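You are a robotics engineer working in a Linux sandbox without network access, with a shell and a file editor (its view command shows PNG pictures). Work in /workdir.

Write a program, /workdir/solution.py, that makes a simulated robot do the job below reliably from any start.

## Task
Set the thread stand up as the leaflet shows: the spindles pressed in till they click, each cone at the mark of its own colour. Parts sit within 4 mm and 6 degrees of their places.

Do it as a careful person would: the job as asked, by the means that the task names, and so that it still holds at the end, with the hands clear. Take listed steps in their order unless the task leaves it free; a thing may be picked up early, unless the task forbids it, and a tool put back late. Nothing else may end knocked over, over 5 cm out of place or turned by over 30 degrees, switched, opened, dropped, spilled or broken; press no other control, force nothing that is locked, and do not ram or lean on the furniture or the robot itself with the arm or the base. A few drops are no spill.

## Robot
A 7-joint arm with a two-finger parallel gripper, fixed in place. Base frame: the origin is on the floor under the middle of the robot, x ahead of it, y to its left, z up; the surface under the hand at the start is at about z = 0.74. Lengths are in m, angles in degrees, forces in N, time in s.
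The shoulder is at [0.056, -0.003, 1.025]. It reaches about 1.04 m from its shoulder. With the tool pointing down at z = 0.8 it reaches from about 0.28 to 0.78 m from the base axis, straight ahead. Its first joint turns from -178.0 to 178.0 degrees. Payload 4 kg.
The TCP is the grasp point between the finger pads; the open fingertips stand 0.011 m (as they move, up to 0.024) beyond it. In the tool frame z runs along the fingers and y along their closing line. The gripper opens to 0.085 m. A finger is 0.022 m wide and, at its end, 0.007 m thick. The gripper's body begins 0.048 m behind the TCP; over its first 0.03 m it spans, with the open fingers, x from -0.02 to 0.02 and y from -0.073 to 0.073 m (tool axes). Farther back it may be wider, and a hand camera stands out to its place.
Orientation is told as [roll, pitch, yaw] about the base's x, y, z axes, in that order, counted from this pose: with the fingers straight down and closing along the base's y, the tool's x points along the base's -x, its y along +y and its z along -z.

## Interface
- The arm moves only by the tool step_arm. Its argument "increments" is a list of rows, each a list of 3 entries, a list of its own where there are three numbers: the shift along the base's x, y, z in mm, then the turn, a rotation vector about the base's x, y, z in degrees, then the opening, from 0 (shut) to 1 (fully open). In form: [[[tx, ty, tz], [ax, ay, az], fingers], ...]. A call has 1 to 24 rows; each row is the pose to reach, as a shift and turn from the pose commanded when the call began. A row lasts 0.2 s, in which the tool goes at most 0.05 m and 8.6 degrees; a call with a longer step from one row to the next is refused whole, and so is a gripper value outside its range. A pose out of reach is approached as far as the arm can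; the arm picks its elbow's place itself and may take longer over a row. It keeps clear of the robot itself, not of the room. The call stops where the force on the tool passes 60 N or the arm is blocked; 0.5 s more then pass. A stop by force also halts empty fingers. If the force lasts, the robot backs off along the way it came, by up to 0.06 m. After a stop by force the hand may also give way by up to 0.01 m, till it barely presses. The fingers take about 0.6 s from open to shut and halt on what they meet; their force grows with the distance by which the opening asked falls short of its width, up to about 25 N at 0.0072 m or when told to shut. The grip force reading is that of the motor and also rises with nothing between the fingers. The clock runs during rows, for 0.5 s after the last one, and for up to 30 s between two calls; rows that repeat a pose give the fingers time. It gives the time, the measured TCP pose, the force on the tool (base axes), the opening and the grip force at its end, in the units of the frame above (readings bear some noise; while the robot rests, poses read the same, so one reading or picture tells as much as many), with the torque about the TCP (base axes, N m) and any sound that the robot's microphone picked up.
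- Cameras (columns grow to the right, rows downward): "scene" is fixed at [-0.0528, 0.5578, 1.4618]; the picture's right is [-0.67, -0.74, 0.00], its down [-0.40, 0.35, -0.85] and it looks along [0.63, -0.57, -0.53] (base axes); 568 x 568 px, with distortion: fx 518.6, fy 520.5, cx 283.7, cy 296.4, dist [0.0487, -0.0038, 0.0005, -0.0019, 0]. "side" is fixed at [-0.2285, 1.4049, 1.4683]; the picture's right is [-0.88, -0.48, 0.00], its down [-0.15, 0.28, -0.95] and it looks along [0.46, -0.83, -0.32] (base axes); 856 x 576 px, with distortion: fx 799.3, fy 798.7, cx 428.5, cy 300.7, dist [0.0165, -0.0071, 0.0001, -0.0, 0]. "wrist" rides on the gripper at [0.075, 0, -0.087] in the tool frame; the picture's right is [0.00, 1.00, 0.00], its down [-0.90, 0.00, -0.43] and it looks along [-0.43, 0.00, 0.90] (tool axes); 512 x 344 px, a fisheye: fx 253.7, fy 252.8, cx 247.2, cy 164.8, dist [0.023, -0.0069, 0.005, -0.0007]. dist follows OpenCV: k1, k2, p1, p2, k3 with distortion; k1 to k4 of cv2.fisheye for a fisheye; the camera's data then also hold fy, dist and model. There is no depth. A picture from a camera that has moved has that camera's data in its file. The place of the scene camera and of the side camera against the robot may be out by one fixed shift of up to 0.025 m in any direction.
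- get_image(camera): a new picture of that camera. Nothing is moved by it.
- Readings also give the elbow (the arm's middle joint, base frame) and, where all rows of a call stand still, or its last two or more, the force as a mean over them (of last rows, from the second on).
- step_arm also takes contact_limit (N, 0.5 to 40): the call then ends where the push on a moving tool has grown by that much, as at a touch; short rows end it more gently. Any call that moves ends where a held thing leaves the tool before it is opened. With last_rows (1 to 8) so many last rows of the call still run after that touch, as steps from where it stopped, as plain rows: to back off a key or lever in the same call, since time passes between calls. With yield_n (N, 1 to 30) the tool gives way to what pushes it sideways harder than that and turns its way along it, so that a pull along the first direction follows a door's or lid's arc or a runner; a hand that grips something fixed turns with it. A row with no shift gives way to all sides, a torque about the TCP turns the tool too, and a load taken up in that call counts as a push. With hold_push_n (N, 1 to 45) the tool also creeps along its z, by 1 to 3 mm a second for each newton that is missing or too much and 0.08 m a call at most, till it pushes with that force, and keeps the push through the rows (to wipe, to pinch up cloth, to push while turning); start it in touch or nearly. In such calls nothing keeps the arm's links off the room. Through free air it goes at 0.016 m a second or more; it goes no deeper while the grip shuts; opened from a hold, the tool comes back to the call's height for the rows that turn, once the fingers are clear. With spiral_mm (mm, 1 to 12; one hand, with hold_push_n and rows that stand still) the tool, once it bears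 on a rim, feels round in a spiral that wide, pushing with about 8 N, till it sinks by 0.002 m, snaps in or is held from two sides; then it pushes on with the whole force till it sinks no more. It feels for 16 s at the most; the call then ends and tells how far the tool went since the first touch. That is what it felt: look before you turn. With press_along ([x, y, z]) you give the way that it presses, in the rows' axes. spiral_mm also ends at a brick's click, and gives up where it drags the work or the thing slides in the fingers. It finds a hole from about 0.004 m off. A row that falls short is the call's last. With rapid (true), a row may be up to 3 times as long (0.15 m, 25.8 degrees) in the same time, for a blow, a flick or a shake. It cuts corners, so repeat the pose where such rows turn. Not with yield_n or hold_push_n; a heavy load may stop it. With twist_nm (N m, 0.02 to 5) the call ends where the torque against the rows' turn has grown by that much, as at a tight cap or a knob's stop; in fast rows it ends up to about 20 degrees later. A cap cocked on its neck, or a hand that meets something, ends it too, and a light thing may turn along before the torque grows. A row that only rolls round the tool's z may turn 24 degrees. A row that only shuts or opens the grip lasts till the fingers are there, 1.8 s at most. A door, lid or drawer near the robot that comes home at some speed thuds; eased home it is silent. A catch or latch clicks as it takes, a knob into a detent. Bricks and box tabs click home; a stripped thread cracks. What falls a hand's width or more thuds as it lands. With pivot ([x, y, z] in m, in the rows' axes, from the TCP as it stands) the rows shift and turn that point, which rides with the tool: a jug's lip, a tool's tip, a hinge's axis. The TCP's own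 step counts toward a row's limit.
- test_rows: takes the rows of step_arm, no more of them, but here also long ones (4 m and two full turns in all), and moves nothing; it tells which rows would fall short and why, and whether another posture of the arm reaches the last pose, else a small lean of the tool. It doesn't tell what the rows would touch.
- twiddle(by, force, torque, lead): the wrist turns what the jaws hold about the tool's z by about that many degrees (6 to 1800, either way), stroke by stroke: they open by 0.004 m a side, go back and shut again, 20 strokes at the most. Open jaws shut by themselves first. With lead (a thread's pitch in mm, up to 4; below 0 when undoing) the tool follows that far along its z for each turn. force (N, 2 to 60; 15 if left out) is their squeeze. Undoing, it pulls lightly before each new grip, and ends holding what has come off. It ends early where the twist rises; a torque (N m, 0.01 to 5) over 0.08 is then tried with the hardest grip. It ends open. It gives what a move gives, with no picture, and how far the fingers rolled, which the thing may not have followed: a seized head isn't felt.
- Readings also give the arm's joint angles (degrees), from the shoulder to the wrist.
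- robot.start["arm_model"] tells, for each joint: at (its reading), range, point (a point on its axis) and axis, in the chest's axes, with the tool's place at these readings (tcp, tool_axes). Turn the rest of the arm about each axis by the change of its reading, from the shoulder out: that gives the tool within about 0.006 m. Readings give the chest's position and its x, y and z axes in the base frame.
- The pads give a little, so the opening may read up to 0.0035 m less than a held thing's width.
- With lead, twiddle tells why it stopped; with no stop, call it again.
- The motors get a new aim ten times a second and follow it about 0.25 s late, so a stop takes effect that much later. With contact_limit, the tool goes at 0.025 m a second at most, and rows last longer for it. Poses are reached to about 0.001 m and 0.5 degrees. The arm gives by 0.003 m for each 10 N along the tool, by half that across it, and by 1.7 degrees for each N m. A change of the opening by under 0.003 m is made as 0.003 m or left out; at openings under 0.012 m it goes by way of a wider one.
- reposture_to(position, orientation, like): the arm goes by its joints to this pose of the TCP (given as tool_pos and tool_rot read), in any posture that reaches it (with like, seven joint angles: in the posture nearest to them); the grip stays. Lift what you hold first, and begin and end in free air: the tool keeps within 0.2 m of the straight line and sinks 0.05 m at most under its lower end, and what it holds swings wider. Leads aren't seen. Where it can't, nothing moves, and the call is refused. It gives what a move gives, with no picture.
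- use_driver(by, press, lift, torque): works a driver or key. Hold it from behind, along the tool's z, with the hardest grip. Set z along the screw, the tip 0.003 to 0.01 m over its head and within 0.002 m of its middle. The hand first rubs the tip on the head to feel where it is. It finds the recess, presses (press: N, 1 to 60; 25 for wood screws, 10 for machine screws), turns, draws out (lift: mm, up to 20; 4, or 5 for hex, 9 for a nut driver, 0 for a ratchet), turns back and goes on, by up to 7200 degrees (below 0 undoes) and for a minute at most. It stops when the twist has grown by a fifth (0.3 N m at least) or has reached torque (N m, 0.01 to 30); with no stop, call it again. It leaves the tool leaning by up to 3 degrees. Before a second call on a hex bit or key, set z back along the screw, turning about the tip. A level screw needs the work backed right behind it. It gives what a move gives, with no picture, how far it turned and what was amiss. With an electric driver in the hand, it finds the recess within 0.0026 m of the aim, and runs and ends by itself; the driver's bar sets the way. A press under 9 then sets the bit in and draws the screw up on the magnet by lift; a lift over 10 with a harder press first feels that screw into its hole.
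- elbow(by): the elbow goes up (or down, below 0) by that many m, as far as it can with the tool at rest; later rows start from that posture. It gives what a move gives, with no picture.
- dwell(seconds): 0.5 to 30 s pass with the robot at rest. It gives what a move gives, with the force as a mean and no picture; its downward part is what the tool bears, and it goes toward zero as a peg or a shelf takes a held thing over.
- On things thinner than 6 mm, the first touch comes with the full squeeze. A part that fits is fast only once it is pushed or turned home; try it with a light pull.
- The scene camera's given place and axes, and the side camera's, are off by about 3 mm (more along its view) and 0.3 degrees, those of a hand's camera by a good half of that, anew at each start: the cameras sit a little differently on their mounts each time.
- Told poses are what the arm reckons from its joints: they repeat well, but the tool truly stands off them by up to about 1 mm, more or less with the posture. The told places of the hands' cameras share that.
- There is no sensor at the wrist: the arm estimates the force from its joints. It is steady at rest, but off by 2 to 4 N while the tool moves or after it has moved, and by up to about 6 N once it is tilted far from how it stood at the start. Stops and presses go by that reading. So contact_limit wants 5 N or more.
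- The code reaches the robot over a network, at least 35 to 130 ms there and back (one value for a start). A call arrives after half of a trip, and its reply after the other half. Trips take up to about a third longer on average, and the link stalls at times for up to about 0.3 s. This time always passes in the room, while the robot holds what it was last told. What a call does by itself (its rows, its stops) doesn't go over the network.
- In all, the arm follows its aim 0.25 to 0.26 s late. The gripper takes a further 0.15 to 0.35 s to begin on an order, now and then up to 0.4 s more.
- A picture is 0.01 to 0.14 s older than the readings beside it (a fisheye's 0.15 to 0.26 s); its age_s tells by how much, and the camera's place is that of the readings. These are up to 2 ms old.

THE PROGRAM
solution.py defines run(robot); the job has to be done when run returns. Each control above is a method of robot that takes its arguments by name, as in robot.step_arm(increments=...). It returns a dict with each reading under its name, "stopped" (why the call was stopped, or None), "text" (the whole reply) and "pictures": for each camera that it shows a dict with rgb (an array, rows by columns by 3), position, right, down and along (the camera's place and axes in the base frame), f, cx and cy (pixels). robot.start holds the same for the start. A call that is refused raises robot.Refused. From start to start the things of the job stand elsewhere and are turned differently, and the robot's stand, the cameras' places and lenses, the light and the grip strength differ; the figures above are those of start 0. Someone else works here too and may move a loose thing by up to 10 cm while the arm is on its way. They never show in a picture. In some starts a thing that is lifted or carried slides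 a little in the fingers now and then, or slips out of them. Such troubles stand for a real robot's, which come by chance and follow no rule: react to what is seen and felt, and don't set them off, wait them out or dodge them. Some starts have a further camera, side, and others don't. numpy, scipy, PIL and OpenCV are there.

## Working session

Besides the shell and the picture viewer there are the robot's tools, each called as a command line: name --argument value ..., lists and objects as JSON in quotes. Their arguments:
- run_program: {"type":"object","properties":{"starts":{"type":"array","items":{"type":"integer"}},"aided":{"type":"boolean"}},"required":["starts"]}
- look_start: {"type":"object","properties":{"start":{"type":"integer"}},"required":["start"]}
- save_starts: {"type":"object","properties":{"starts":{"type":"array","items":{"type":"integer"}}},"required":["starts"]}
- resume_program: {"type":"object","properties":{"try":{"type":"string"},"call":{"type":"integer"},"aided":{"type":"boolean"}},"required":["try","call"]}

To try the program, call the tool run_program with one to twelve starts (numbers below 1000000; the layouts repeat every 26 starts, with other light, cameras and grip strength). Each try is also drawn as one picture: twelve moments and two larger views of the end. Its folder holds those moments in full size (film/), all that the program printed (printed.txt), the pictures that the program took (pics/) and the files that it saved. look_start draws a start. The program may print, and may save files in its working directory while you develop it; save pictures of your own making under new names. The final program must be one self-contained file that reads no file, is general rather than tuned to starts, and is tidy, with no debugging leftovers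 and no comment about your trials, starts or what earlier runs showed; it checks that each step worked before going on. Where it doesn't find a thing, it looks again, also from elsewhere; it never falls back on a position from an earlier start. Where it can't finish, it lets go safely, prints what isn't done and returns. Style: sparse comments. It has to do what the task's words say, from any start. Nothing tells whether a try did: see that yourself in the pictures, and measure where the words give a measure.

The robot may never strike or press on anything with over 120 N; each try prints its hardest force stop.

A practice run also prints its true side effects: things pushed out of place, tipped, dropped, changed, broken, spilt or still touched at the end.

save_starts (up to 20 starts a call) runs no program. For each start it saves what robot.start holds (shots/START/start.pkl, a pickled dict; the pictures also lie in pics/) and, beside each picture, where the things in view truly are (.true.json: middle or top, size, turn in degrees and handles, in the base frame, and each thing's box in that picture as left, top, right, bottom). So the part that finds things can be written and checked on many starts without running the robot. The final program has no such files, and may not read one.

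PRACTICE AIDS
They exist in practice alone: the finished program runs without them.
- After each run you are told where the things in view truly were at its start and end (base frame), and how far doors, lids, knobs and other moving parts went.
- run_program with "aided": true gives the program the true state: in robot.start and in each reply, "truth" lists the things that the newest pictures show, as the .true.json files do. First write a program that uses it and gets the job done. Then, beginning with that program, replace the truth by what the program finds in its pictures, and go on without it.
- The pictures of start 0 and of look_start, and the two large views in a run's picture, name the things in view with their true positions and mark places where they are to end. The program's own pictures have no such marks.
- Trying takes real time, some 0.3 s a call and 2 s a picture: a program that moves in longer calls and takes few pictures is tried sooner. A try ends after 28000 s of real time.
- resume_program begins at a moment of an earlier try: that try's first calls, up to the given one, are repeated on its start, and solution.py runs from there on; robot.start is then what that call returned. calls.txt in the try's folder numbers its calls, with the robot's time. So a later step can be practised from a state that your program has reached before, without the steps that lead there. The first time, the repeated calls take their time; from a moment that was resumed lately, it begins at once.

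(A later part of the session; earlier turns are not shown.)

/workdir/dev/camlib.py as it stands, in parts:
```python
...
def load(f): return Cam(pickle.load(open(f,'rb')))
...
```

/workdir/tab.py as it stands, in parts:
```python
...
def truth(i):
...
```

```bash
cd /workdir; cat src/50_finding.py src/60_arm.py
```

```text
class Part:
    """A part of the kit, with its pose where that is known."""

    def __init__(self, kind, shape, colour=None):
        self.kind, self.shape, self.colour = kind, shape, colour
        self.pose, self.mounted = None, False

    @property
    def name(self):
        return f"{self.colour} {self.kind}" if self.colour else self.kind

    @property
    def middle(self):
        return self.pose @ self.shape.middle

    @property
    def round(self):
        return self.kind not in ("mast", "guide")


def resting(shape, middle, tilt, toward, level=TABLE + 0.003):
    """A shape with its top tipped toward a heading, lying on the level under the given place."""
    R = rot_z(toward) @ rot_y(tilt)
    p = middle - R @ shape.middle
    return Pose([p[0], p[1], level - (shape.skin @ R.T)[:, 2].min()], R)


def refit(part, guess, views, shift, tilt, screens=()):
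    """Fits a part near a guess; what is nearly upright is taken to stand."""
    own = 0.01 if part.round else 4
    fit = Fit(part.shape, guess, views, shift, (tilt, tilt, own), guess.R, screens=screens)
    if fit.support and fit.pose.tilt < 4 and part.kind != "pad":
        R = align(fit.pose.axis, UP) @ fit.pose.R
        upright = Pose(fit.pose @ part.shape.middle - R @ part.shape.middle, R)
        again = Fit(part.shape, upright, views, 0.0015, (0.5, 0.5, own), upright.R, screens=screens, rounds=2)
        return again if again.support > fit.support - 0.03 else fit
    return fit


def distinct(places, apart):
    kept = []
    for p in places:
        if all(norm((p - q)[:2]) > apart for q in kept):
            kept.append(p)
    return kept


def rows_of_three(views, z, least, most):
    """Guesses at a thing with three coloured spots in a row: the middle spot's place and the row's heading."""
    guesses = []
    for view in views:
        spots = [(colour, p) for colour in COLOURS for p in view.blobs(colour, z, least, most)]
        for (one, a), (other, b) in itertools.permutations(spots, 2):
            if one != other and abs(norm(a - b) - 0.1) < 0.012:
                third = any(norm(2 * b - a - p) < 0.02 for _, p in spots)
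                guesses.append((not third, Pose(b, rot_z(heading(b - a) - 90))))
                guesses.append((True, Pose(a, rot_z(heading(b - a) - 90))))
    kept = []
    for _, pose in sorted(guesses, key=lambda guess: guess[0]):
        if all(norm(pose.p - other.p) > 0.015 or abs(wrap(pose.yaw - other.yaw)) > 15 for other in kept):
            kept.append(pose)
    return kept[:16]


def find_base(views, screens=()):
    best = None
    for row in rows_of_three(views, TABLE + PLATE, 2.5e-4, 1.2e-3):
        guess = Pose(row @ [-MARK_X, 0, -PLATE], row.R)
        fit = Fit(BASE, guess, views, (0.005, 0.005, 0.002), (0.2, 0.2, 2), screens=screens)
        if fit.support > 0.4 and (best is None or fit.support > best.support):
            best = fit
    return best and Pose([*best.pose.p[:2], TABLE], rot_z(best.pose.yaw))


def mark_colours(base, views):
    spots = [base @ [[MARK_X, y + step, PLATE] for step in (-0.012, 0, 0.012)] for y in SLOTS]
    seen = [{colour: sum(sample(v.paint(colour), v.project(points)[None]).sum() for v in views) for colour in COLOURS}
            for points in spots]
    return max(itertools.permutations(COLOURS), key=lambda order: sum(s[c] for s, c in zip(seen, order)))


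def ridges(views, points, axis, radius):
    """How much it looks as if a metal rod ran through each point along the axis."""
    total = seen = 0
    for view in views:
        side = radius * unit(np.cross(axis, points - view.eye.p))
        left, right = view.project(points - side), view.project(points + side)
        x, y = np.moveaxis(unit(right - left), -1, 0)
        edge = np.minimum(*[(sample(view.grain(), uv) * np.dstack([x * x - y * y, 2 * x * y])).sum(-1) for uv in (left, right)])
        metal = sample(view.paint("metal"), (left + right) / 2)
        total, seen = total + metal * np.maximum(edge, -0.1), seen + sample(view.free, left) * sample(view.free, right)
    return (total / (seen + 1)).astype(np.float32)


def peaks(score, count):
    top = np.argwhere((score == cv2.dilate(score, np.ones((9, 9), np.uint8))) & (score > 0.03))
    return [tuple(i) for i in top[np.argsort(-score[tuple(top.T)])[:count]]]


GRID = 0.0025


def table_grid(z):
    x, y = np.meshgrid(np.arange(0.3, 0.86, GRID), np.arange(-0.72, 0.56, GRID), indexing="ij")
    return np.dstack([x, y, np.full(x.shape, z)])


def standing_rods(shape, radius, views, count):
    heights = np.linspace(TABLE + 0.045, TABLE + shape.height - 0.005, 7)
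    score = np.mean([ridges(views, table_grid(z), UP, radius) for z in heights], axis=0)
    grid = table_grid(TABLE + 0.006)
    return [Pose(grid[i]) for i in peaks(score, count)]


def lying_rods(shape, radius, views, count):
    grid, scores = table_grid(TABLE + 0.008), []
    reach = int(0.45 * shape.height / GRID)
    headings = np.arange(0, 180, 3)
    for toward in headings:
        way = rot_z(toward) @ EX
        if toward % 15 == 0:
            ridge = ridges(views, grid, rot_z(toward + 6) @ EX, radius)
        line = np.zeros((2 * reach + 1,) * 2, np.float32)
        cv2.line(line, *[tuple(int(round(reach * (1 + k * c))) for c in way[1::-1]) for k in (-1, 1)], 1)
        scores.append(cv2.filter2D(ridge, -1, line / line.sum()))
    best = np.argmax(scores, axis=0)
    return [resting(shape, grid[i], 90, headings[best[i]]) for i in peaks(np.max(scores, axis=0), count)]


def guesses(part, views, thorough):
    """Poses worth trying for a part, with the doubt in their place and tilt: first as it usually stands, then fallen."""
    shape, around = part.shape, range(0, 360, 30)

    def spots(paint, z, least, most, apart):
        return distinct([p for view in views for p in view.blobs(paint, z, least, most)], apart)

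    if part.kind == "guide":
        return [(Pose(row @ [-EYE_X, 0, -0.006], row.R), 0.008, 10 if thorough else 2)
                for z in ((0.03, 0.06, 0.12) if thorough else (0.01,)) for row in rows_of_three(views, TABLE + z, 8e-5, 7e-4)]
    if part.kind == "mast" and not thorough:
        return [(pose @ Pose([0, 0, 0], rot_z(yaw)), 0.003, 1) for pose in standing_rods(shape, 0.0065, views, 6) for yaw in (-30, 0, 30)]
    if part.kind == "mast":
        return [(pose, (0.006, 0.004, 0.02), 4) for pose in lying_rods(shape, 0.0065, views, 12)]
    if part.kind == "spindle" and not thorough:
        return [(pose, 0.003, 1) for pose in standing_rods(shape, 0.0044, views, 24)]
    if part.kind == "spindle":
        return [(resting(shape, tip + rot_z(a) @ [0.04, 0, 0], 90, a), 0.005, 6)
                for tip in spots("brass", TABLE + 0.008, 3e-5, 2.5e-4, 0.012) for a in range(0, 360, 20)]
    if part.kind == "pad":
        seeds = spots("red", TABLE + 0.015, 3e-4, 4e-3, 0.015)
        if not thorough:
            return [(Pose(p), 0.006, 4) for p in seeds]
        return [(resting(shape, p, tilt, a), 0.008, 15) for p in seeds for tilt in (25, 60) for a in around[::2]]
    if part.kind == "holder":
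        seeds = spots("black", TABLE + 0.022, 3e-4, 3e-3, 0.015)
        stances = [(95, a, 10) for a in around] if thorough else [(0, 0, 8), (180, 0, 8)]
        return [(resting(shape, p, tilt, a), 0.006, doubt) for p in seeds for tilt, a, doubt in stances]
    seeds = spots(part.colour, TABLE + (0.035 if thorough else 0.06), 9e-4, 9e-3, 0.025)
    stances = [(96, a, 10) for a in around] + [(45, a, 15) for a in around[::2]] if thorough else [(0, 0, 4)]
    return [(resting(shape, p, tilt, a), 0.011, doubt) for p in seeds for tilt, a, doubt in stances]


SHOULDER = np.array([0.06, 0.0, 1.025])
UPPER_ARM, FOREARM, WRIST = 0.4208, 0.3143, 0.3095
JOINT_LIMITS = np.array([170, 120, 165, 138, 160, 110, 166])
FULL_GAP = 0.085


class Setback(Exception):
    """A step did not work out, but may be tried again."""


def azimuth(p):
    return heading(p - SHOULDER)


def tool_at(joints):
    upper = rot_z(joints[0]) @ rot_y(joints[1])
    fore = upper @ rot_z(-joints[2]) @ rot_y(joints[3])
    hand = fore @ rot_z(-joints[4]) @ rot_y(joints[5]) @ rot_z(180 - joints[6])
    return Pose(SHOULDER + UPPER_ARM * upper[:, 2] + FOREARM * fore[:, 2] + WRIST * hand[:, 2], hand)


def joints_for(tool, swivel, flip):
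    """Joint angles for a tool pose with the elbow swung aside by swivel degrees, or None."""
    wrist = tool.p - WRIST * tool.axis - SHOULDER
    span = norm(wrist)
    if not 0.26 < span < UPPER_ARM + FOREARM - 0.016:
        return None
    ahead = wrist / span
    aside = rot_z(heading(ahead)) @ EY
    out = np.cos(np.radians(swivel)) * np.cross(ahead, aside) + np.sin(np.radians(swivel)) * aside
    cosine = (UPPER_ARM ** 2 + span ** 2 - FOREARM ** 2) / (2 * UPPER_ARM * span)
    upper = cosine * ahead + np.sqrt(1 - cosine ** 2) * out
    joints, frame = [], np.eye(3)
    for link, way, sign in ((upper, 1, 1), (wrist - UPPER_ARM * upper, -1, 1), (tool.axis, -1, flip)):
        local = frame.T @ link
        around, bend = heading(sign * local), sign * angle(local, UP)
        joints += [way * around, bend]
        frame = frame @ rot_z(around) @ rot_y(bend)
    joints = np.array(joints + [-heading(frame.T @ -tool.R[:, 0])])
    return joints if (np.abs(joints) < JOINT_LIMITS).all() else None


def posture(tools, near=None):
    """The easiest posture for the first pose from which the others can be reached in a line: its strain and joints."""
    best = (np.inf, None)
    for flip, swivel in itertools.product((1, -1), (0, -15, 15, -30, 30, -50, 50)):
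        strain = abs(swivel) / 30 + (flip < 0) / 2
        if strain > best[0]:
            continue
        chain = [joints_for(tool, swivel, flip) for tool in tools]
        if any(joints is None or np.abs(joints - chain[0]).max() > 70 for joints in chain[:1] + chain):
            continue
        strain += sum(max(0, 20 - abs(joints[5])) / 10 for joints in chain)
        if near is not None:
            strain += np.abs(chain[0] - near).max() / 100
        best = min(best, (strain, chain[0]), key=lambda option: option[0])
    return best


class Arm:
    """The robot's controls, in terms of tool poses."""

    def __init__(self, robot):
        self.robot, self.lens, self.clicked = robot, Lens(), False
        self.note(robot.start)
        self.aim, self.opening = self.tool, self.gap

    def note(self, reply, goal=None):
        R = Rotation.from_euler("xyz", reply["tool_rot"], degrees=True).as_matrix()
        self.tool = Pose(reply["tool_pos"], R @ TOOL_DOWN)
        self.gap, self.joints = reply["finger_gap"], np.array(reply["joint angles"])
        self.stopped = reply.get("stopped") or ""
        self.clicked |= any(word in str(reply.get("heard")) for word in ("snap", "click"))
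        self.arrived = goal is not None and not self.stopped and norm(goal.p - self.tool.p) < 0.004
        self.aim = goal if self.arrived else self.tool
        return self.arrived

    def move(self, goal, opening=None, step=0.04, rest=1, **options):
        """Goes in a straight line; tells whether the tool got there."""
        self.opening = self.opening if opening is None else opening
        shift, spin = 1000 * (goal.p - self.aim.p), np.degrees(rotvec(goal.R @ self.aim.R.T))
        count = int(np.clip(np.ceil(max(norm(shift) / 1000 / step, norm(spin) / 8)), 1, 24 - rest))
        shares = [min(1, (i + 1) / count) for i in range(count + rest)]
        rows = [[(s * shift).tolist(), (s * spin).tolist(), float(min(1, self.opening / FULL_GAP))] for s in shares]
        return self.note(self.robot.step_arm(increments=rows, **options), goal)

    def fingers(self, opening):
        self.move(self.aim, opening)

    def feel_down(self, force, radius):
        """Presses down and searches in a spiral for a way in."""
        self.move(self.aim, rest=2, hold_push_n=force, spiral_mm=radius, press_along=[0, 0, -1])
        self.aim = self.tool

    def swing(self, goal, joints):
        """Goes by the joints; tells whether the tool got there."""
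        angles = Rotation.from_matrix(goal.R @ TOOL_DOWN).as_euler("xyz", degrees=True)
        try:
            reply = self.robot.reposture_to(position=goal.p.tolist(), orientation=angles.tolist(), like=joints.tolist())
        except self.robot.Refused:
            self.stopped = ""
            return False
        return self.note(reply, goal)

    def look(self):
        return View(self.robot.get_image(camera="wrist")["pictures"]["wrist"], self.lens, self.tool, self.gap)
```

```bash
cd /workdir; cat src/70_planning.py dev/lib.py
```

```text
@functools.lru_cache
def hand_balls(gap):
    """Balls that cover the hand, as rows of centre and radius in the tool frame."""
    balls = []
    for corners in finger_boxes(gap):
        points = np.vstack([(corners + np.roll(corners, k, 0)) / 2 for k in (0, 2)])
        balls += [(*p, 0) for p in points]
    balls += [(0, y, -0.07, 0.021) for y in (-0.03, 0, 0.03)]
    balls += [(0, 0, z, 0.046) for z in np.arange(-0.105, -0.34, -0.03)]
    balls += [(0.08, 0, -0.1, 0.027), (0.05, 0, -0.12, 0.015), (-0.05, 0, -0.11, 0.026)]
    return np.array(balls + [(0.058, y, -0.165, 0.024) for y in (-0.03, 0, 0.03)])


def clearance(balls, tools, things):
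    """The least room between the things and the balls, carried through these tool poses."""
    points, radii = np.vstack([tool @ balls[:, :3] for tool in tools]), np.tile(balls[:, 3], len(tools))
    room = 0.05
    for shape, pose in things:
        near = np.linalg.norm(points - pose @ shape.middle, axis=1) - radii < shape.size + room
        if near.any():
            room = min(room, (shape.distance(pose.inverse() @ points[near]) - radii[near]).min())
    return room


def lowest(balls, tools):
    return min(((tool @ balls[:, :3])[:, 2] - balls[:, 3]).min() for tool in tools)


def stance_cost(tool, lift, gap, things):
    """How awkward it is for the hand to come straight down to this pose; infinite where it cannot."""
    strain, _ = posture([tool.shifted(lift * UP), tool])
    balls = hand_balls(gap)
    if strain == np.inf or lowest(balls[balls[:, 2] < -0.03], [tool]) < TABLE + 0.02:
        return np.inf
    room = clearance(balls, [tool.shifted(z * UP) for z in np.linspace(0, lift, 4)], things)
    return np.inf if room < 0.003 else strain + 300 * max(0, 0.018 - room)


def bearing_cost(tool):
    """The hand works best with its camera on the robot's side."""
    return abs(wrap(heading(tool.R @ EY) - 90 - azimuth(tool.p) - 25)) / 60


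def cheapest(options, extra):
    """Of (cost, option) pairs, the one whose cost with extra(option) is least, as such a pair."""
    best = (np.inf, None)
    for cost, option in sorted(options, key=lambda pair: pair[0]):
        if cost >= best[0]:
            break
        best = min(best, (cost + extra(option), option), key=lambda pair: pair[0])
    return best


# heights: where on its axis a part is gripped; bite: how far the fingertips pass that point; lean: of the hand to that axis
Grip = collections.namedtuple("Grip", "heights bite width opening lean lift")
GRIPS = {"spindle": Grip((0.08, 0.068), 0.022, 0.009, 0.03, 15, 0.06),
         "pad": Grip((0.003,), 0.007, 0.0465, 0.066, 20, 0.05),
         "holder": Grip((0.028,), 0.012, 0.028, 0.048, 15, 0.06),
         "cone": Grip((0.07, 0.082), 0.014, 0.045, 0.066, 15, 0.06),
         "mast": Grip((0.23, 0.165), 0.022, 0.012, 0.036, 20, 0.05),
         "guide": Grip((0.015,), 0.008, 0.024, 0.044, 15, 0.05)}
Grasp = collections.namedtuple("Grasp", "pose held height lean")


def grasps(part):
    """The ways to take a part between the fingers, each with its cost."""
    grip, shape = GRIPS[part.kind], part.shape
    poses = [part.pose]
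    if part.kind in ("mast", "pad"):
        poses.append(part.pose @ Pose([0, 0, shape.height], rot_y(180)))
    rolls = {"guide": (0,), "mast": (0, 90, 180, 270)}.get(part.kind, range(0, 360, 10))
    floor = (part.pose @ shape.skin)[:, 2].min()
    if part.kind == "pad" and TABLE + 0.011 < floor < TABLE + 0.018:
        floor = TABLE + 0.006
    for pose, roll in itertools.product(poses, rolls):
        if part.round and pose.tilt > 20:
            pose = Pose(pose.p, rot_z(heading(pose.axis)) @ rot_y(pose.tilt))
        pose = pose @ Pose([0, 0, 0], rot_z(roll))
        for (rank, height), lean in itertools.product(enumerate(grip.heights), range(-175, 180, 5)):
            R = pose.R @ tool_rotation(0, lean)
            if -R[2, 2] < 0.6 or (part.kind == "guide" and not 0 <= lean <= 45):
                continue
            point = pose @ [0, 0, height]
            dip = 0.011 * abs(R[2, 0]) + (grip.width / 2 + 0.007) * abs(R[2, 1])
            bite = min(grip.bite, (point[2] - floor - 0.001 - dip) / -R[2, 2])
            if bite + 0.011 * abs(R[2, 0]) < 0.0015 or (part.kind == "pad" and bite < 0.0005):
                continue
            tool = Pose(point - (fingertip(grip.width) - bite) * R[:, 2], R)
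            cost = abs(abs(lean) - grip.lean) / 15 + 2 * (lean < 0) + 3 * abs(R[2, 1]) + 150 * (grip.bite - bite)
            sideways = pose.tilt > 45
            cost += (rank != (sideways and part.kind != "cone")) + bearing_cost(tool) * (0.3 if sideways else 1)
            yield cost, Grasp(pose, tool.inverse() @ pose, height, lean)


def route(start, joints, goal, goal_joints, balls, things):
    """Poses with their joints by which the arm can swing to the goal, clear of all things and fairly low."""
    room = min(0.02, clearance(balls, [start, goal], things) - 0.002)
    floor = min(TABLE + 0.05, lowest(balls, [start, goal]) - 0.003)

    def aside(tool, height, radius):
        out = (tool.p - SHOULDER) * (1, 1, 0)
        return tool.at_height(max(tool.p[2], height)).shifted(-unit(out) * max(0, norm(out) - radius))

    def clear(a, qa, b, qb):
        errors = a.p - tool_at(qa).p, b.p - tool_at(qb).p
        shares = np.linspace(0, 1, int(max(norm(b.p - a.p) / 0.012, np.abs(qb - qa).max() / 4)) + 3)
        tools = [tool_at(qa + s * (qb - qa)).shifted((1 - s) * errors[0] + s * errors[1]) for s in shares]
        return lowest(balls, tools) > floor and clearance(balls, tools, things) > room

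    low = min(start.p[2], goal.p[2])
    for rise, radius in sorted(itertools.product((0, 0.04, 0.08, 0.13, 0.19, 0.26, 0.34), (1, 0.52, 0.42)),
                               key=lambda way: way[0] + (0.06 if way[1] < 1 else 0) + (0.03 if way[1] < 0.5 else 0)):
        path = [(start, joints)]
        for end, inward in ((start, 1), (start, radius), (goal, radius), (goal, 1)):
            stop = aside(end, low + rise, inward)
            if min(norm(stop.p - path[-1][0].p), norm(stop.p - goal.p)) > 0.01:
                _, q = posture([stop], joints if end is start else goal_joints)
                path += [(stop, q)] if q is not None else []
        path.append((goal, goal_joints))
        if all(clear(*a, *b) for a, b in zip(path, path[1:])):
            return path[1:]
    return None
import glob,pickle,sys,os,time
for _f in sorted(glob.glob('/workdir/src/*.py')): exec(compile(open(_f).read(),_f,'exec'))
np.set_printoptions(precision=2,suppress=True,linewidth=170)
def rpy(r): return Rotation.from_euler('xyz',r,degrees=True).as_matrix()@TOOL_DOWN
def loadv(f,lens):
    p=pickle.load(open(f,'rb')); v=View(p,lens,Pose(p['tool_pos'],rpy(p['tool_rot'])),p.get('gap',0.085)); v.name=os.path.basename(f)[:-4]; v.truth=[t for t in (p.get('truth') or []) if 'centre' in t]; return v
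def startv(i,lens):
    s=pickle.load(open(f'/workdir/shots/{i}/start.pkl','rb')); return View(s['pictures']['wrist'],lens,Pose(s['tool_pos'],rpy(s['tool_rot'])),s['finger_gap'])
def img(v,sc=1): 
    return cv2.resize(np.clip(v.rgb/v.level*170,0,255).astype(np.uint8)[...,::-1].copy(),None,fx=sc,fy=sc,interpolation=cv2.INTER_CUBIC)
def grid(ims,nc,f='/workdir/v/a.png'):
    H=max(i.shape[0] for i in ims); W=max(i.shape[1] for i in ims)
    ims=[cv2.copyMakeBorder(i,0,H-i.shape[0],0,W-i.shape[1],0) for i in ims]
    while len(ims)%nc: ims.append(np.zeros_like(ims[0]))
    cv2.imwrite(f,np.vstack([np.hstack(ims[r:r+nc]) for r in range(0,len(ims),nc)]))
def draw(v,items,sc=2,crop=None,screens=()):
    im=img(v,sc); U=[]
    for sh,po in items:
        P,uv,ac,ln,pa=outline(sh,po,v,screens); U.append(uv)
        for q,p in zip(uv,pa): cv2.circle(im,tuple(np.round(((q+0.5)*sc-0.5)*16).astype(int)),12,(255,0,0) if p=='crease' else (0,255,0),-1,cv2.LINE_AA,4)
    if crop:
        U=np.vstack(U); c=((U.min(0)+U.max(0))/2*sc).astype(int) if len(U) else np.array([256,172])*sc; w,h=crop
        x=int(np.clip(c[0]-w//2,0,im.shape[1]-w)); y=int(np.clip(c[1]-h//2,0,im.shape[0]-h)); im=im[y:y+h,x:x+w].copy()
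    cv2.putText(im,getattr(v,'name',''),(3,14),0,0.5,(0,0,255),1)
    return im
def lens_for(st):
    L=Lens(); d=pickle.load(open('/workdir/dev/lens.pk','rb'))[st]; L.mount,L.balance=d[0].copy(),d[1].copy(); return L,Pose(*d[2])
NAMES={'spool spindle':'spindle','felt pad':'pad','cone holder':'holder','guide mast':'mast','thread guide':'guide','pink thread cone':'cone','teal thread cone':'cone','yellow thread cone':'cone'}
HEIGHT=dict(spindle=.094,pad=.006,holder=.045,mast=.25,guide=.024,cone=.108)
def tpose(t):
    k=NAMES[t['name']]; R=rot_z(t.get('yaw',0)+90); p=np.array(t['centre'],float)-[0,0,HEIGHT[k]/2]
    if k=='guide': p=p+R@[0.0285,0,0]
    return Pose(p,R)
STARTS=(0,1,2,3,4,5,9,14)
KINDS=['spindle']*3+['pad']*3+['holder']*3+['cone']*3+['mast','guide']
def grasp_cases(kind,sts=STARTS,tags='abc'):
    for st in sts:
        L,b=lens_for(st)
        for f in sorted(glob.glob(f'/workdir/runs/007_start{st}/??_?c.pkl')):
            n=int(os.path.basename(f)[:2])
            if KINDS[n]!=kind: continue
            V=[loadv(f[:-5]+t+'.pkl',L) for t in tags]; c=loadv(f,L); 
            T=[t for t in c.truth if NAMES.get(t['name'])==kind]
            if not T: continue
            t=min(T,key=lambda t:norm(np.array(t['centre'])[:2]-c.tool.p[:2]))
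            if t.get('tilt',0)>3: continue
            for v in V: v.name=f'{st}/'+v.name
            yield [t['name'].split()[0] if kind=='cone' else 'pink',tpose(t),V,L]
_S={'base':BASE,'spindle':SPINDLE,'pad':PAD,'holder':HOLDER,'mast':MAST,'guide':guide_shape(COLOURS),**{c:cone_shape(c) for c in COLOURS}}
def make(kind,col='pink'): return _S[col if kind=='cone' else kind]
```

```bash
cd /workdir; cat dev/t13.py; python3 - <<'E'
import json,glob
names=set()
for f in glob.glob('shots/0/pics/*.true.json')+glob.glob('shots/0/*.true.json'):
    d=json.load(open(f)); 
    print(f, type(d))
    L=d if isinstance(d,list) else d.get('things',d)
    for t in L:
        print(t)
    break
E
ls shots/0 shots/0/* pics | head -30; cat tab.py; cat solution.py | head -150
```

```text
from lib import *
# leaflet dims
for st in STARTS:
    L,b=lens_for(st); V=[loadv(f'/workdir/runs/007_start{st}/sv{i}.pkl',L) for i in range(5)]
    t=[t for v in V for t in v.truth if 'eaflet' in t['name'] or 'nstruc' in t['name']][0]
    R=rot_z(t['yaw']+90); g=Pose(np.r_[t['centre'][:2],.74]+R@[-.0965,0,0],R@rot_y(20))
    for W,H,tl in ((.21,.283,20),(.21,.297,27),(.21,.31,32)):
        sh=Shape(Solid('white',(0,H),half=(.001,W))); g=Pose(g.p,R@rot_y(tl))
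        f=Fit(sh,g,V,(.01,.01,.002),(.3,4,2)); print(st,(f.pose.p-g.p)*1e3,round(f.pose.tilt,1),round(f.support,2),end=' | ')
    print(f.pose.p-b.p)
print(t)
q=np.array([-34.0,14.4,3.9,89.0,-8.1,63.3,-151.5]); T=tool_at(q); print(T.p,Rotation.from_matrix(T.R@TOOL_DOWN).as_euler('xyz',degrees=True),posture([T]))
shots/0/pics/000_wrist.true.json <class 'dict'>
{'name': 'guide mast', 'centre': [0.652, -0.425, 0.871], 'size': [0.012, 0.012, 0.25], 'yaw': -89.0, 'tilt': 0, 'foot_top_z': [0.746, 0.996], 'box': [190, 260, 214, 325]}
{'name': 'thread guide', 'centre': [0.663, -0.533, 0.758], 'size': [0.222, 0.081, 0.024], 'yaw': -140.0, 'tilt': 0, 'foot_top_z': [0.746, 0.77], 'box': [157, 243, 205, 277]}
{'name': 'felt pad', 'centre': [0.547, 0.269, 0.758], 'size': [0.05, 0.048, 0.006], 'yaw': -102.0, 'tilt': 0, 'foot_top_z': [0.755, 0.761], 'box': [468, 195, 483, 214]}
{'name': 'cone holder', 'centre': [0.644, 0.385, 0.762], 'size': [0.032, 0.03, 0.045], 'yaw': 13.0, 'tilt': 0, 'foot_top_z': [0.74, 0.785], 'box': [476, 218, 495, 240]}
{'name': 'teal thread cone', 'centre': [0.716, 0.152, 0.8], 'size': [0.054, 0.054, 0.108], 'yaw': -102.0, 'tilt': 0, 'foot_top_z': [0.746, 0.854], 'box': [415, 247, 436, 266]}
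{'name': 'felt pad', 'centre': [0.53, 0.191, 0.758], 'size': [0.05, 0.048, 0.006], 'yaw': -102.0, 'tilt': 0, 'foot_top_z': [0.755, 0.761], 'box': [451, 191, 468, 211]}
{'name': 'cone holder', 'centre': [0.695, 0.323, 0.762], 'size': [0.032, 0.03, 0.045], 'yaw': -122.0, 'tilt': 0, 'foot_top_z': [0.74, 0.785], 'box': [457, 234, 476, 256]}
{'name': 'pink thread cone', 'centre': [0.699, 0.073, 0.8], 'size': [0.054, 0.054, 0.108], 'yaw': -102.0, 'tilt': 0, 'foot_top_z': [0.746, 0.854], 'box': [400, 246, 419, 263]}
{'name': 'felt pad', 'centre': [0.514, 0.113, 0.758], 'size': [0.05, 0.048, 0.006], 'yaw': -102.0, 'tilt': 0, 'foot_top_z': [0.755, 0.761], 'box': [432, 187, 450, 207]}
{'name': 'cone holder', 'centre': [0.541, 0.038, 0.762], 'size': [0.032, 0.03, 0.045], 'yaw': -43.0, 'tilt': 0, 'foot_top_z': [0.74, 0.785], 'box': [404, 199, 426, 222]}
{'name': 'yellow thread cone', 'centre': [0.733, 0.23, 0.8], 'size': [0.054, 0.054, 0.108], 'yaw': -102.0, 'tilt': 0, 'foot_top_z': [0.746, 0.854], 'box': [433, 248, 452, 260]}
{'name': 'spool spindle', 'centre': [0.492, -0.417, 0.793], 'size': [0.009, 0.009, 0.094], 'yaw': -89.0, 'tilt': 0, 'foot_top_z': [0.746, 0.84], 'box': [196, 195, 209, 224]}
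{'name': 'spool spindle', 'centre': [0.493, -0.487, 0.793], 'size': [0.009, 0.009, 0.094], 'yaw': -89.0, 'tilt': 0, 'foot_top_z': [0.746, 0.84], 'box': [164, 194, 172, 208]}
{'name': 'spool spindle', 'centre': [0.495, -0.557, 0.793], 'size': [0.009, 0.009, 0.094], 'yaw': -89.0, 'tilt': 0, 'foot_top_z': [0.746, 0.84], 'box': [117, 194, 140, 222]}
{'name': 'spindle tray', 'centre': [0.593, -0.486, 0.76], 'size': [0.25, 0.31, 0.041], 'yaw': -89.0, 'tilt': 0, 'foot_top_z': [0.74, 0.781], 'box': [109, 164, 240, 280]}
shots/0/start.pkl

pics:

shots/0:
pics
start.pkl

shots/0/pics:
000_scene.json
000_scene.png
000_scene.true.json
000_side.json
000_side.png
000_side.true.json
000_wrist.json
000_wrist.png
000_wrist.true.json
import json,pickle,sys,glob
import numpy as np
def truth(i):
    out=[]
    for c in ['scene','side','wrist']:
        try: t=json.load(open(f'shots/{i}/pics/000_{c}.true.json'))['things']
        except: continue
        for x in t:
            if 'centre' not in x: 
                continue
            if not any(o['name']==x['name'] and o['centre']==x['centre'] for o in out): out.append(x)
    return sorted(out,key=lambda x:(x['name'],x['centre'][1]))
if __name__=='__main__':
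  names={}
  for i in range(26):
    s=pickle.load(open(f'shots/{i}/start.pkl','rb'))
    T=truth(i)
    for t in T: names[t['name']]=t
    f=lambda v:','.join(f'{x*1000:.0f}' for x in v)
    print(i,'tool',f(s['tool_pos']),'chest',f(s['chest position']),len(s['pictures']),end=' ')
    for n,a in (('cone holder','ho'),('felt pad','pad'),('guide mast','mast'),('spool spindle','sp'),('thread guide','gd'),('thread stand base','base'),('pink thread cone','P'),('teal thread cone','T'),('yellow thread cone','Y')):
        L=[t for t in T if t['name']==n]
        if a in('pad','sp'): L=L[1:2]
        print('|',a,' '.join(f(t['centre'][:2])+(f" z{t['centre'][2]} y{t.get('yaw')} t{t.get('tilt')}" if t.get('tilt',1) else (f" y{t['yaw']:.0f}" if a in('gd','base','mast') else '')) for t in L),end=' ')
    print()
  for n,t in names.items(): print(t)
import numpy as np, cv2, pickle, time
from scipy.spatial.transform import Rotation as Rot
R0=np.diag([-1.,1,-1])
def rpy(r): return Rot.from_euler('xyz',r,degrees=True).as_matrix()@R0
def f1(v,k=1): return ','.join(f'{x*k:.1f}' for x in v)
class Arm:
    def __init__(s,robot):
        s.r=robot; s.last=robot.start; s.g=min(1,s.last['finger_gap']/0.085); s.n=0; s.cp=s.p; s.cR=s.R
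    @property
    def p(s): return np.array(s.last['tool_pos'],float)
    @property
    def R(s): return rpy(s.last['tool_rot'])
    def go(s,p=None,R=None,g=None,step=0.045,hold=1,n=1,**kw):
        p=s.cp if p is None else np.array(p,float); R=s.cR if R is None else R
        if g is not None: s.g=g
        d=p-s.cp; w=Rot.from_matrix(R@s.cR.T).as_rotvec(degrees=True)
        n=int(max(n,np.ceil(np.linalg.norm(d)/step),np.ceil(np.linalg.norm(w)/8.4)))
        if n+hold>24:
            k=20/n
            s.go(s.cp+d*k,Rot.from_rotvec(w*k,degrees=True).as_matrix()@s.cR,step=step*1.001,hold=0,**kw)
            return s.go(p,R,step=step,hold=hold,**kw)
        rows=[[list(d*1000*min(1,(i+1)/n)),list(w*min(1,(i+1)/n)),s.g] for i in range(n+hold)]
        s.last=L=s.r.step_arm(increments=rows,**kw)
        e=s.p-p; ew=Rot.from_matrix(s.R@R.T).as_rotvec(degrees=True)
        extra={k:v for k,v in L.items() if k not in ('stopped','text','clock','tool_pos','tool_rot','ft_force','wrist_torque','finger_gap','grip_force','joint angles','elbow','chest position','chest axes','truth','pictures') and 'joints allow' not in k and 'stopped in' not in k and k!='mean force'}
        print('t',L['clock'],'at',f1(s.p,1000),'err',f1(e,1000),f1(ew),'F',f1(L['ft_force']),'gap',L['finger_gap'],L['grip_force'],(L['stopped'] or '')[:52],extra or '')
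        if L['stopped'] or np.linalg.norm(e)>0.02 or 'hold_push_n' in kw: s.cp,s.cR=s.p,s.R
        else: s.cp,s.cR=p,R
        return s.last
    def pic(s,name,cam='wrist'):
        r=s.r.get_image(camera=cam)
        p=dict(r['pictures'][cam]); p['tool_pos']=s.last['tool_pos']; p['tool_rot']=s.last['tool_rot']; p['truth']=r.get('truth'); p['J']=s.last['joint angles']; p['gap']=s.last['finger_gap']
        pickle.dump(p,open(f'{name}.pkl','wb'))
        cv2.imwrite(f'{name}.png',p['rgb'][...,::-1])
        return r
def Rz(a): return Rot.from_euler('z',a,degrees=True).as_matrix()
def Ry(a): return Rot.from_euler('y',a,degrees=True).as_matrix()
def ik(p,R,sw=0,flip=False):
    S=np.array([0.06,0,1.025]); W=np.array(p)-0.3095*R[:,2]-S; d=np.linalg.norm(W); a,b=0.4208,0.3143
    if d>a+b: return None
    u=W/d; n=np.cross([0,0,1],u); n/=np.linalg.norm(n); up=np.cross(u,n)
    ca=(a*a+d*d-b*b)/(2*a*d); e=ca*u+np.sqrt(1-ca*ca)*(np.cos(np.radians(sw))*up+np.sin(np.radians(sw))*n)
    f=(W-a*e)/b; j1=np.degrees(np.arctan2(e[1],e[0])); j2=np.degrees(np.arccos(e[2])); A=Rz(j1)@Ry(j2); g=A.T@f
    j3=-np.degrees(np.arctan2(g[1],g[0])); j4=np.degrees(np.arccos(g[2])); A=A@Rz(-j3)@Ry(j4); g=A.T@R[:,2]
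    s=-1 if flip else 1
    j5=-np.degrees(np.arctan2(s*g[1],s*g[0])); j6=s*np.degrees(np.arccos(g[2])); A=A@Rz(-j5)@Ry(j6); g=A.T@(-R[:,0])
    return np.array([j1,j2,j3,j4,j5,j6,-np.degrees(np.arctan2(g[1],g[0]))])
def best(p,R,q0):
    c=[]
    for sw in (0,-10,10,-20,20,-30,30):
        for fl in (0,1):
            q=ik(p,R,sw,fl)
            if q is not None and abs(q[4])<150 and abs(q[6])<160: c.append((abs(sw)+0.05*np.abs(q-q0).sum()+(20 if abs(q[5])<12 else 0),q))
    return min(c,key=lambda x:x[0])[1]
def repo(a,p,r):
    q=best(p,rpy(r),np.array(a.last['joint angles']))
    t=a.last['clock']
    a.last=L=a.r.reposture_to(position=list(p),orientation=list(r),like=list(q))
    print('repo',round(L['clock']-t,1),f1(a.p-p,1000),L['tool_rot'],'like',f1(q),'J',f1(L['joint angles']),L['stopped'])
    a.cp=np.array(p,float); a.cR=rpy(r)
import sys
Z=np.array([0,0,1.])
def az(p): return np.degrees(np.arctan2(p[1],p[0]-0.06))
def run(robot):
    sys.stdout=open('log.txt','w',buffering=1)
    a=Arm(robot)
    known=[]
    def see(name,cam='wrist'):
        r=a.pic(name,cam)
        T=[t for t in r['truth'] if 'centre' in t] if isinstance(r['truth'],list) else [t for t in r['truth']['things'] if 'centre' in t]
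        for t in T:
            t['c']=np.array(t['centre'])
            c=[k for k in known if k['name']==t['name']]
            n=3 if t['name'] in('spool spindle','felt pad','cone holder') else 1
            d=[np.linalg.norm(k['c']-t['c']) for k in c]
            if c and (min(d)<0.004 or len(c)>=n):
                free=[k for k in c if not any(u is not t and u['name']==t['name'] and np.linalg.norm(np.array(u['centre'])-k['c'])<0.004 for u in T)] or c
                k=min(free,key=lambda k:np.linalg.norm(k['c']-t['c']) if not k.get('held') or min(d)<0.004 else 0.0041)
                if np.linalg.norm(k['c']-t['c'])>0.004 and not k.get('held'): print('!!MOVED',name,t['name'],k['c'],t['c'],t.get('tilt'))
                k.update(t)
            else: known.append(dict(t))
    def rel(k,tag):
        v=a.R.T@(k['c']-a.p); print('  REL',tag,k['name'],f1(v,1000),'tilt',k.get('tilt'),'yaw',k.get('yaw'),'gap',a.last['finger_gap'],a.last['grip_force'])
    for i,z in enumerate((-45,-25,-3,18,38)):
        p=np.array([0.06+0.46*np.cos(np.radians(z)),0.46*np.sin(np.radians(z)),1.07])
        if i==0: a.go([a.p[0],a.p[1],max(a.p[2],1.1)]); repo(a,p,[0,-12,z+15])
        else: a.go(p,rpy([0,-12,z+15]))
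        see(f'sv{i}')
    see('sc','scene')
    B=[k for k in known if 'base' in k['name']]
    if B: B=B[0]['c'].copy()
    else:
        a.go([0.55,-0.1,1.0],rpy([0,0,10])); see('bb'); B=[k for k in known if 'base' in k['name']][0]['c'].copy()
    H=np.array([0.6132,B[1],0.76])
    repo(a,H+[0,0,0.22],[0,0,20])
    for i,(h,y) in enumerate(((0.17,20),(0.07,20),(0.07,95),(0.07,170),(0.17,170))):
        a.go(H+h*Z,rpy([0,0,y])); see(f'cal{i}')
    def tilt_for(p,yaw,t0):
        for t in range(t0,50,5):
            R=rpy([0,-t,yaw])
            if all(np.linalg.norm(p+h*Z-0.3095*R[:,2]-[0.06,0,1.025])<0.715 for h in(0,0.12)): return t
        return 45
    jobs=[('spool spindle',i) for i in range(3)]+[('felt pad',i) for i in range(3)]+[('cone holder',i) for i in range(3)]+[('yellow thread cone',0),('pink thread cone',1),('teal thread cone',2),('guide mast',3),('thread guide',3)]
    for n,(name,i) in enumerate(jobs):
      tag=f'{n:02d}'
      for att in range(3):
        c=[k for k in known if k['name']==name and not k.get('done') and k.get('tilt',0)<8]
        print('==',name,i,att)
        if not c: print('!!none upright',[(k['c'],k.get('tilt')) for k in known if k['name']==name]); break
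        k=min(c,key=lambda k:np.hypot(*k['c'][:2]))
        up,dep,t0,op,g,half={'spool spindle':(0.035,0,15,0.45,0,0.047),'felt pad':(0,0.015,20,0.8,[0.55,0.53,0.51][i%3],0.003),'cone holder':(0.0075,0.012,15,0.6,0,0.0225),'guide mast':(0.105,0,20,0.5,0,0.125),'thread guide':(0.004,0.016,15,0.5,0,0.012)}.get(name,(0.021,0.008,15,0.85,0,0.054))
        def cen():
            if name=='thread guide': y=np.radians(k['yaw']+90); return k['c']+0.0285*np.array([np.cos(y),np.sin(y),0])
            return k['c'].copy()
        yaw=az(k['c'])+20 if 'guide' not in name else k['yaw']+90
        t=tilt_for(cen()+up*Z,yaw,t0); R=rpy([0,-t,yaw]); off=up*Z-dep*R[:,2]
        G=cen()+off
        a.go(np.r_[a.cp[:2],max(a.cp[2],1.06 if ('spindle' in name or 'guide' in name) else 0.97)])
        try: repo(a,np.r_[(G-0.1*R[:,2])[:2],1.06 if ('spindle' in name or 'guide' in name) else 0.97],[0,-t,yaw])
        except Exception as e: print('!!repo',e); break
        a.go(G+0.10*Z-0.03*R[:,2]+0.04*R[:,1],R,g=op); see(f'{tag}_{att}a')
        if np.linalg.norm(cen()+off-G)>0.004: continue
        a.go(G+0.05*Z); see(f'{tag}_{att}b')
        if np.linalg.norm(cen()+off-G)>0.004: continue
        a.go(G); see(f'{tag}_{att}c')
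        if np.linalg.norm(cen()+off-G)>0.004: continue
        k['held']=1
        a.go(g=g); rel(k,'grip')
        seat=H+[0,(i-1)*0.1,0] if i<3 else H+[0.0595,0,0]
        zin,zend={'spool spindle':(0.76,0.746),'felt pad':(0.84,0.764),'cone holder':(0.84,0.766),'guide mast':(0.787,0.76),'thread guide':(1.01,0.99)}.get(name,(0.84,0.766))
        zc={'spool spindle':0.85,'guide mast':0.81,'thread guide':1.04}.get(name,0.89)
        a.go(G+(zc+half-k['c'][2])*Z,step=0.03); see(f'{tag}_{att}d'); rel(k,'lift')
        def lost():
            if a.last['grip_force']<1 or a.last['finger_gap']<0.003 or 'left' in (a.last['stopped'] or ''):
                see(f'{tag}_{att}x','scene'); print('!!LOST',k['name'],k['c'],k.get('tilt'),'tool',a.p); k['held']=0; a.go(g=op); return True
        if lost(): continue
        y1=az(seat)+20 if 'guide' not in name else 0.2
        R=rpy([0,-t,y1]); off=up*Z-dep*R[:,2]+half*Z
        if name=='spool spindle': a.go(np.r_[0.52,H[1]-0.17,zc]+off,R)
        if name=='guide mast': a.go(np.r_[0.69,H[1]-0.17,zc]+off,R)
        if lost(): continue
        a.go(np.r_[seat[:2],zc]+off,R)
        if lost(): continue
        a.go(np.r_[seat[:2],zin+0.025]+off); see(f'{tag}_{att}e'); rel(k,'hover')
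        if lost(): continue
        if name=='thread guide':
            m=[q for q in known if q['name']=='guide mast'][0]['c']; seat=seat+2*(m-seat)
        off=a.p-cen()+half*Z
        a.go(np.r_[seat[:2],zin+0.006]+off); see(f'{tag}_{att}f'); rel(k,'near')
        if lost(): continue
```

View /workdir/start0/pics/000_scene.png

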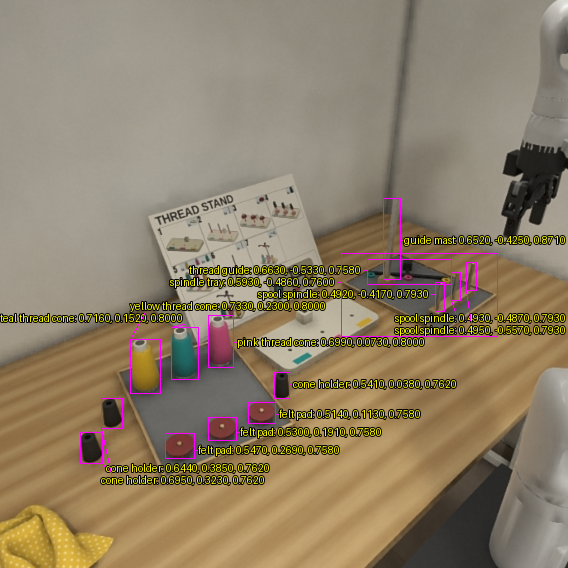

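```bash
cd /workdir; python3 - <<'E'
from tab import truth
import json
names={}
for i in range(26):
    for t in truth(i): names.setdefault(t['name'],[]).append((i,t))
for n,L in names.items(): print(n,len(L),{k:v for k,v in L[0][1].items() if k not in('name','box')})
for n,L in names.items():
    if n not in ('spool spindle','felt pad','cone holder','guide mast','thread guide') and 'cone' not in n and 'tray' not in n and 'napk' not in n:
        print(n,[(i,t['centre'][:2],t.get('yaw')) for i,t in L])
d=json.load(open('shots/0/pics/000_scene.true.json')); print([t for t in d['things'] if 'centre' not in t], [k for k in d])
E
```

```text
cone holder 78 {'centre': [0.541, 0.038, 0.762], 'size': [0.032, 0.03, 0.045], 'yaw': -43.0, 'tilt': 0, 'foot_top_z': [0.74, 0.785]}
felt pad 78 {'centre': [0.514, 0.113, 0.758], 'size': [0.05, 0.048, 0.006], 'yaw': -102.0, 'tilt': 0, 'foot_top_z': [0.755, 0.761]}
guide mast 26 {'centre': [0.652, -0.425, 0.871], 'size': [0.012, 0.012, 0.25], 'yaw': -89.0, 'tilt': 0, 'foot_top_z': [0.746, 0.996]}
pink thread cone 26 {'centre': [0.699, 0.073, 0.8], 'size': [0.054, 0.054, 0.108], 'yaw': -102.0, 'tilt': 0, 'foot_top_z': [0.746, 0.854]}
spindle tray 3 {'centre': [0.593, -0.486, 0.76], 'size': [0.25, 0.31, 0.041], 'yaw': -89.0, 'tilt': 0, 'foot_top_z': [0.74, 0.781]}
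spool spindle 78 {'centre': [0.495, -0.557, 0.793], 'size': [0.009, 0.009, 0.094], 'yaw': -89.0, 'tilt': 0, 'foot_top_z': [0.746, 0.84]}
teal thread cone 26 {'centre': [0.716, 0.152, 0.8], 'size': [0.054, 0.054, 0.108], 'yaw': -102.0, 'tilt': 0, 'foot_top_z': [0.746, 0.854]}
thread guide 26 {'centre': [0.663, -0.533, 0.758], 'size': [0.222, 0.081, 0.024], 'yaw': -140.0, 'tilt': 0, 'foot_top_z': [0.746, 0.77]}
yellow thread cone 26 {'centre': [0.733, 0.23, 0.8], 'size': [0.054, 0.054, 0.108], 'yaw': -102.0, 'tilt': 0, 'foot_top_z': [0.746, 0.854]}
thread stand base 13 {'centre': [0.628, -0.15, 0.763], 'size': [0.3, 0.13, 0.047], 'yaw': -90.0, 'tilt': 0, 'foot_top_z': [0.74, 0.787]}
pink napkin 1 {'centre': [0.355, 0.631, 0.76], 'corners': [[0.414, 0.551, 0.752], [0.378, 0.706, 0.741], [0.329, 0.683, 0.76], [0.331, 0.584, 0.765]], 'top_z': 0.795, 'own_corners': [[0.352, 0.619, 0.74], [0.341, 0.578, 0.741], [0.415, 0.574, 0.741], [0.378, 0.706, 0.741]], 'lies_open': 0.2}
cone tray 8 {'centre': [0.633, 0.219, 0.752], 'size': [0.25, 0.31, 0.024], 'yaw': -102.0, 'tilt': 0, 'foot_top_z': [0.74, 0.764]}
thread stand base [(1, [0.628, -0.15], -90.0), (3, [0.628, -0.1], -90.0), (4, [0.628, 0.0], -90.0), (6, [0.628, -0.1], -90.0), (7, [0.628, -0.1], -90.0), (10, [0.628, -0.1], -90.0), (12, [0.628, -0.1], -90.0), (17, [0.628, -0.1], -90.0), (18, [0.628, -0.15], -90.0), (19, [0.628, -0.15], -90.0), (20, [0.628, -0.1], -90.0), (22, [0.628, -0.1], -90.0), (24, [0.628, -0.1], -90.0)]
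[] ['time_s', 'things']
```

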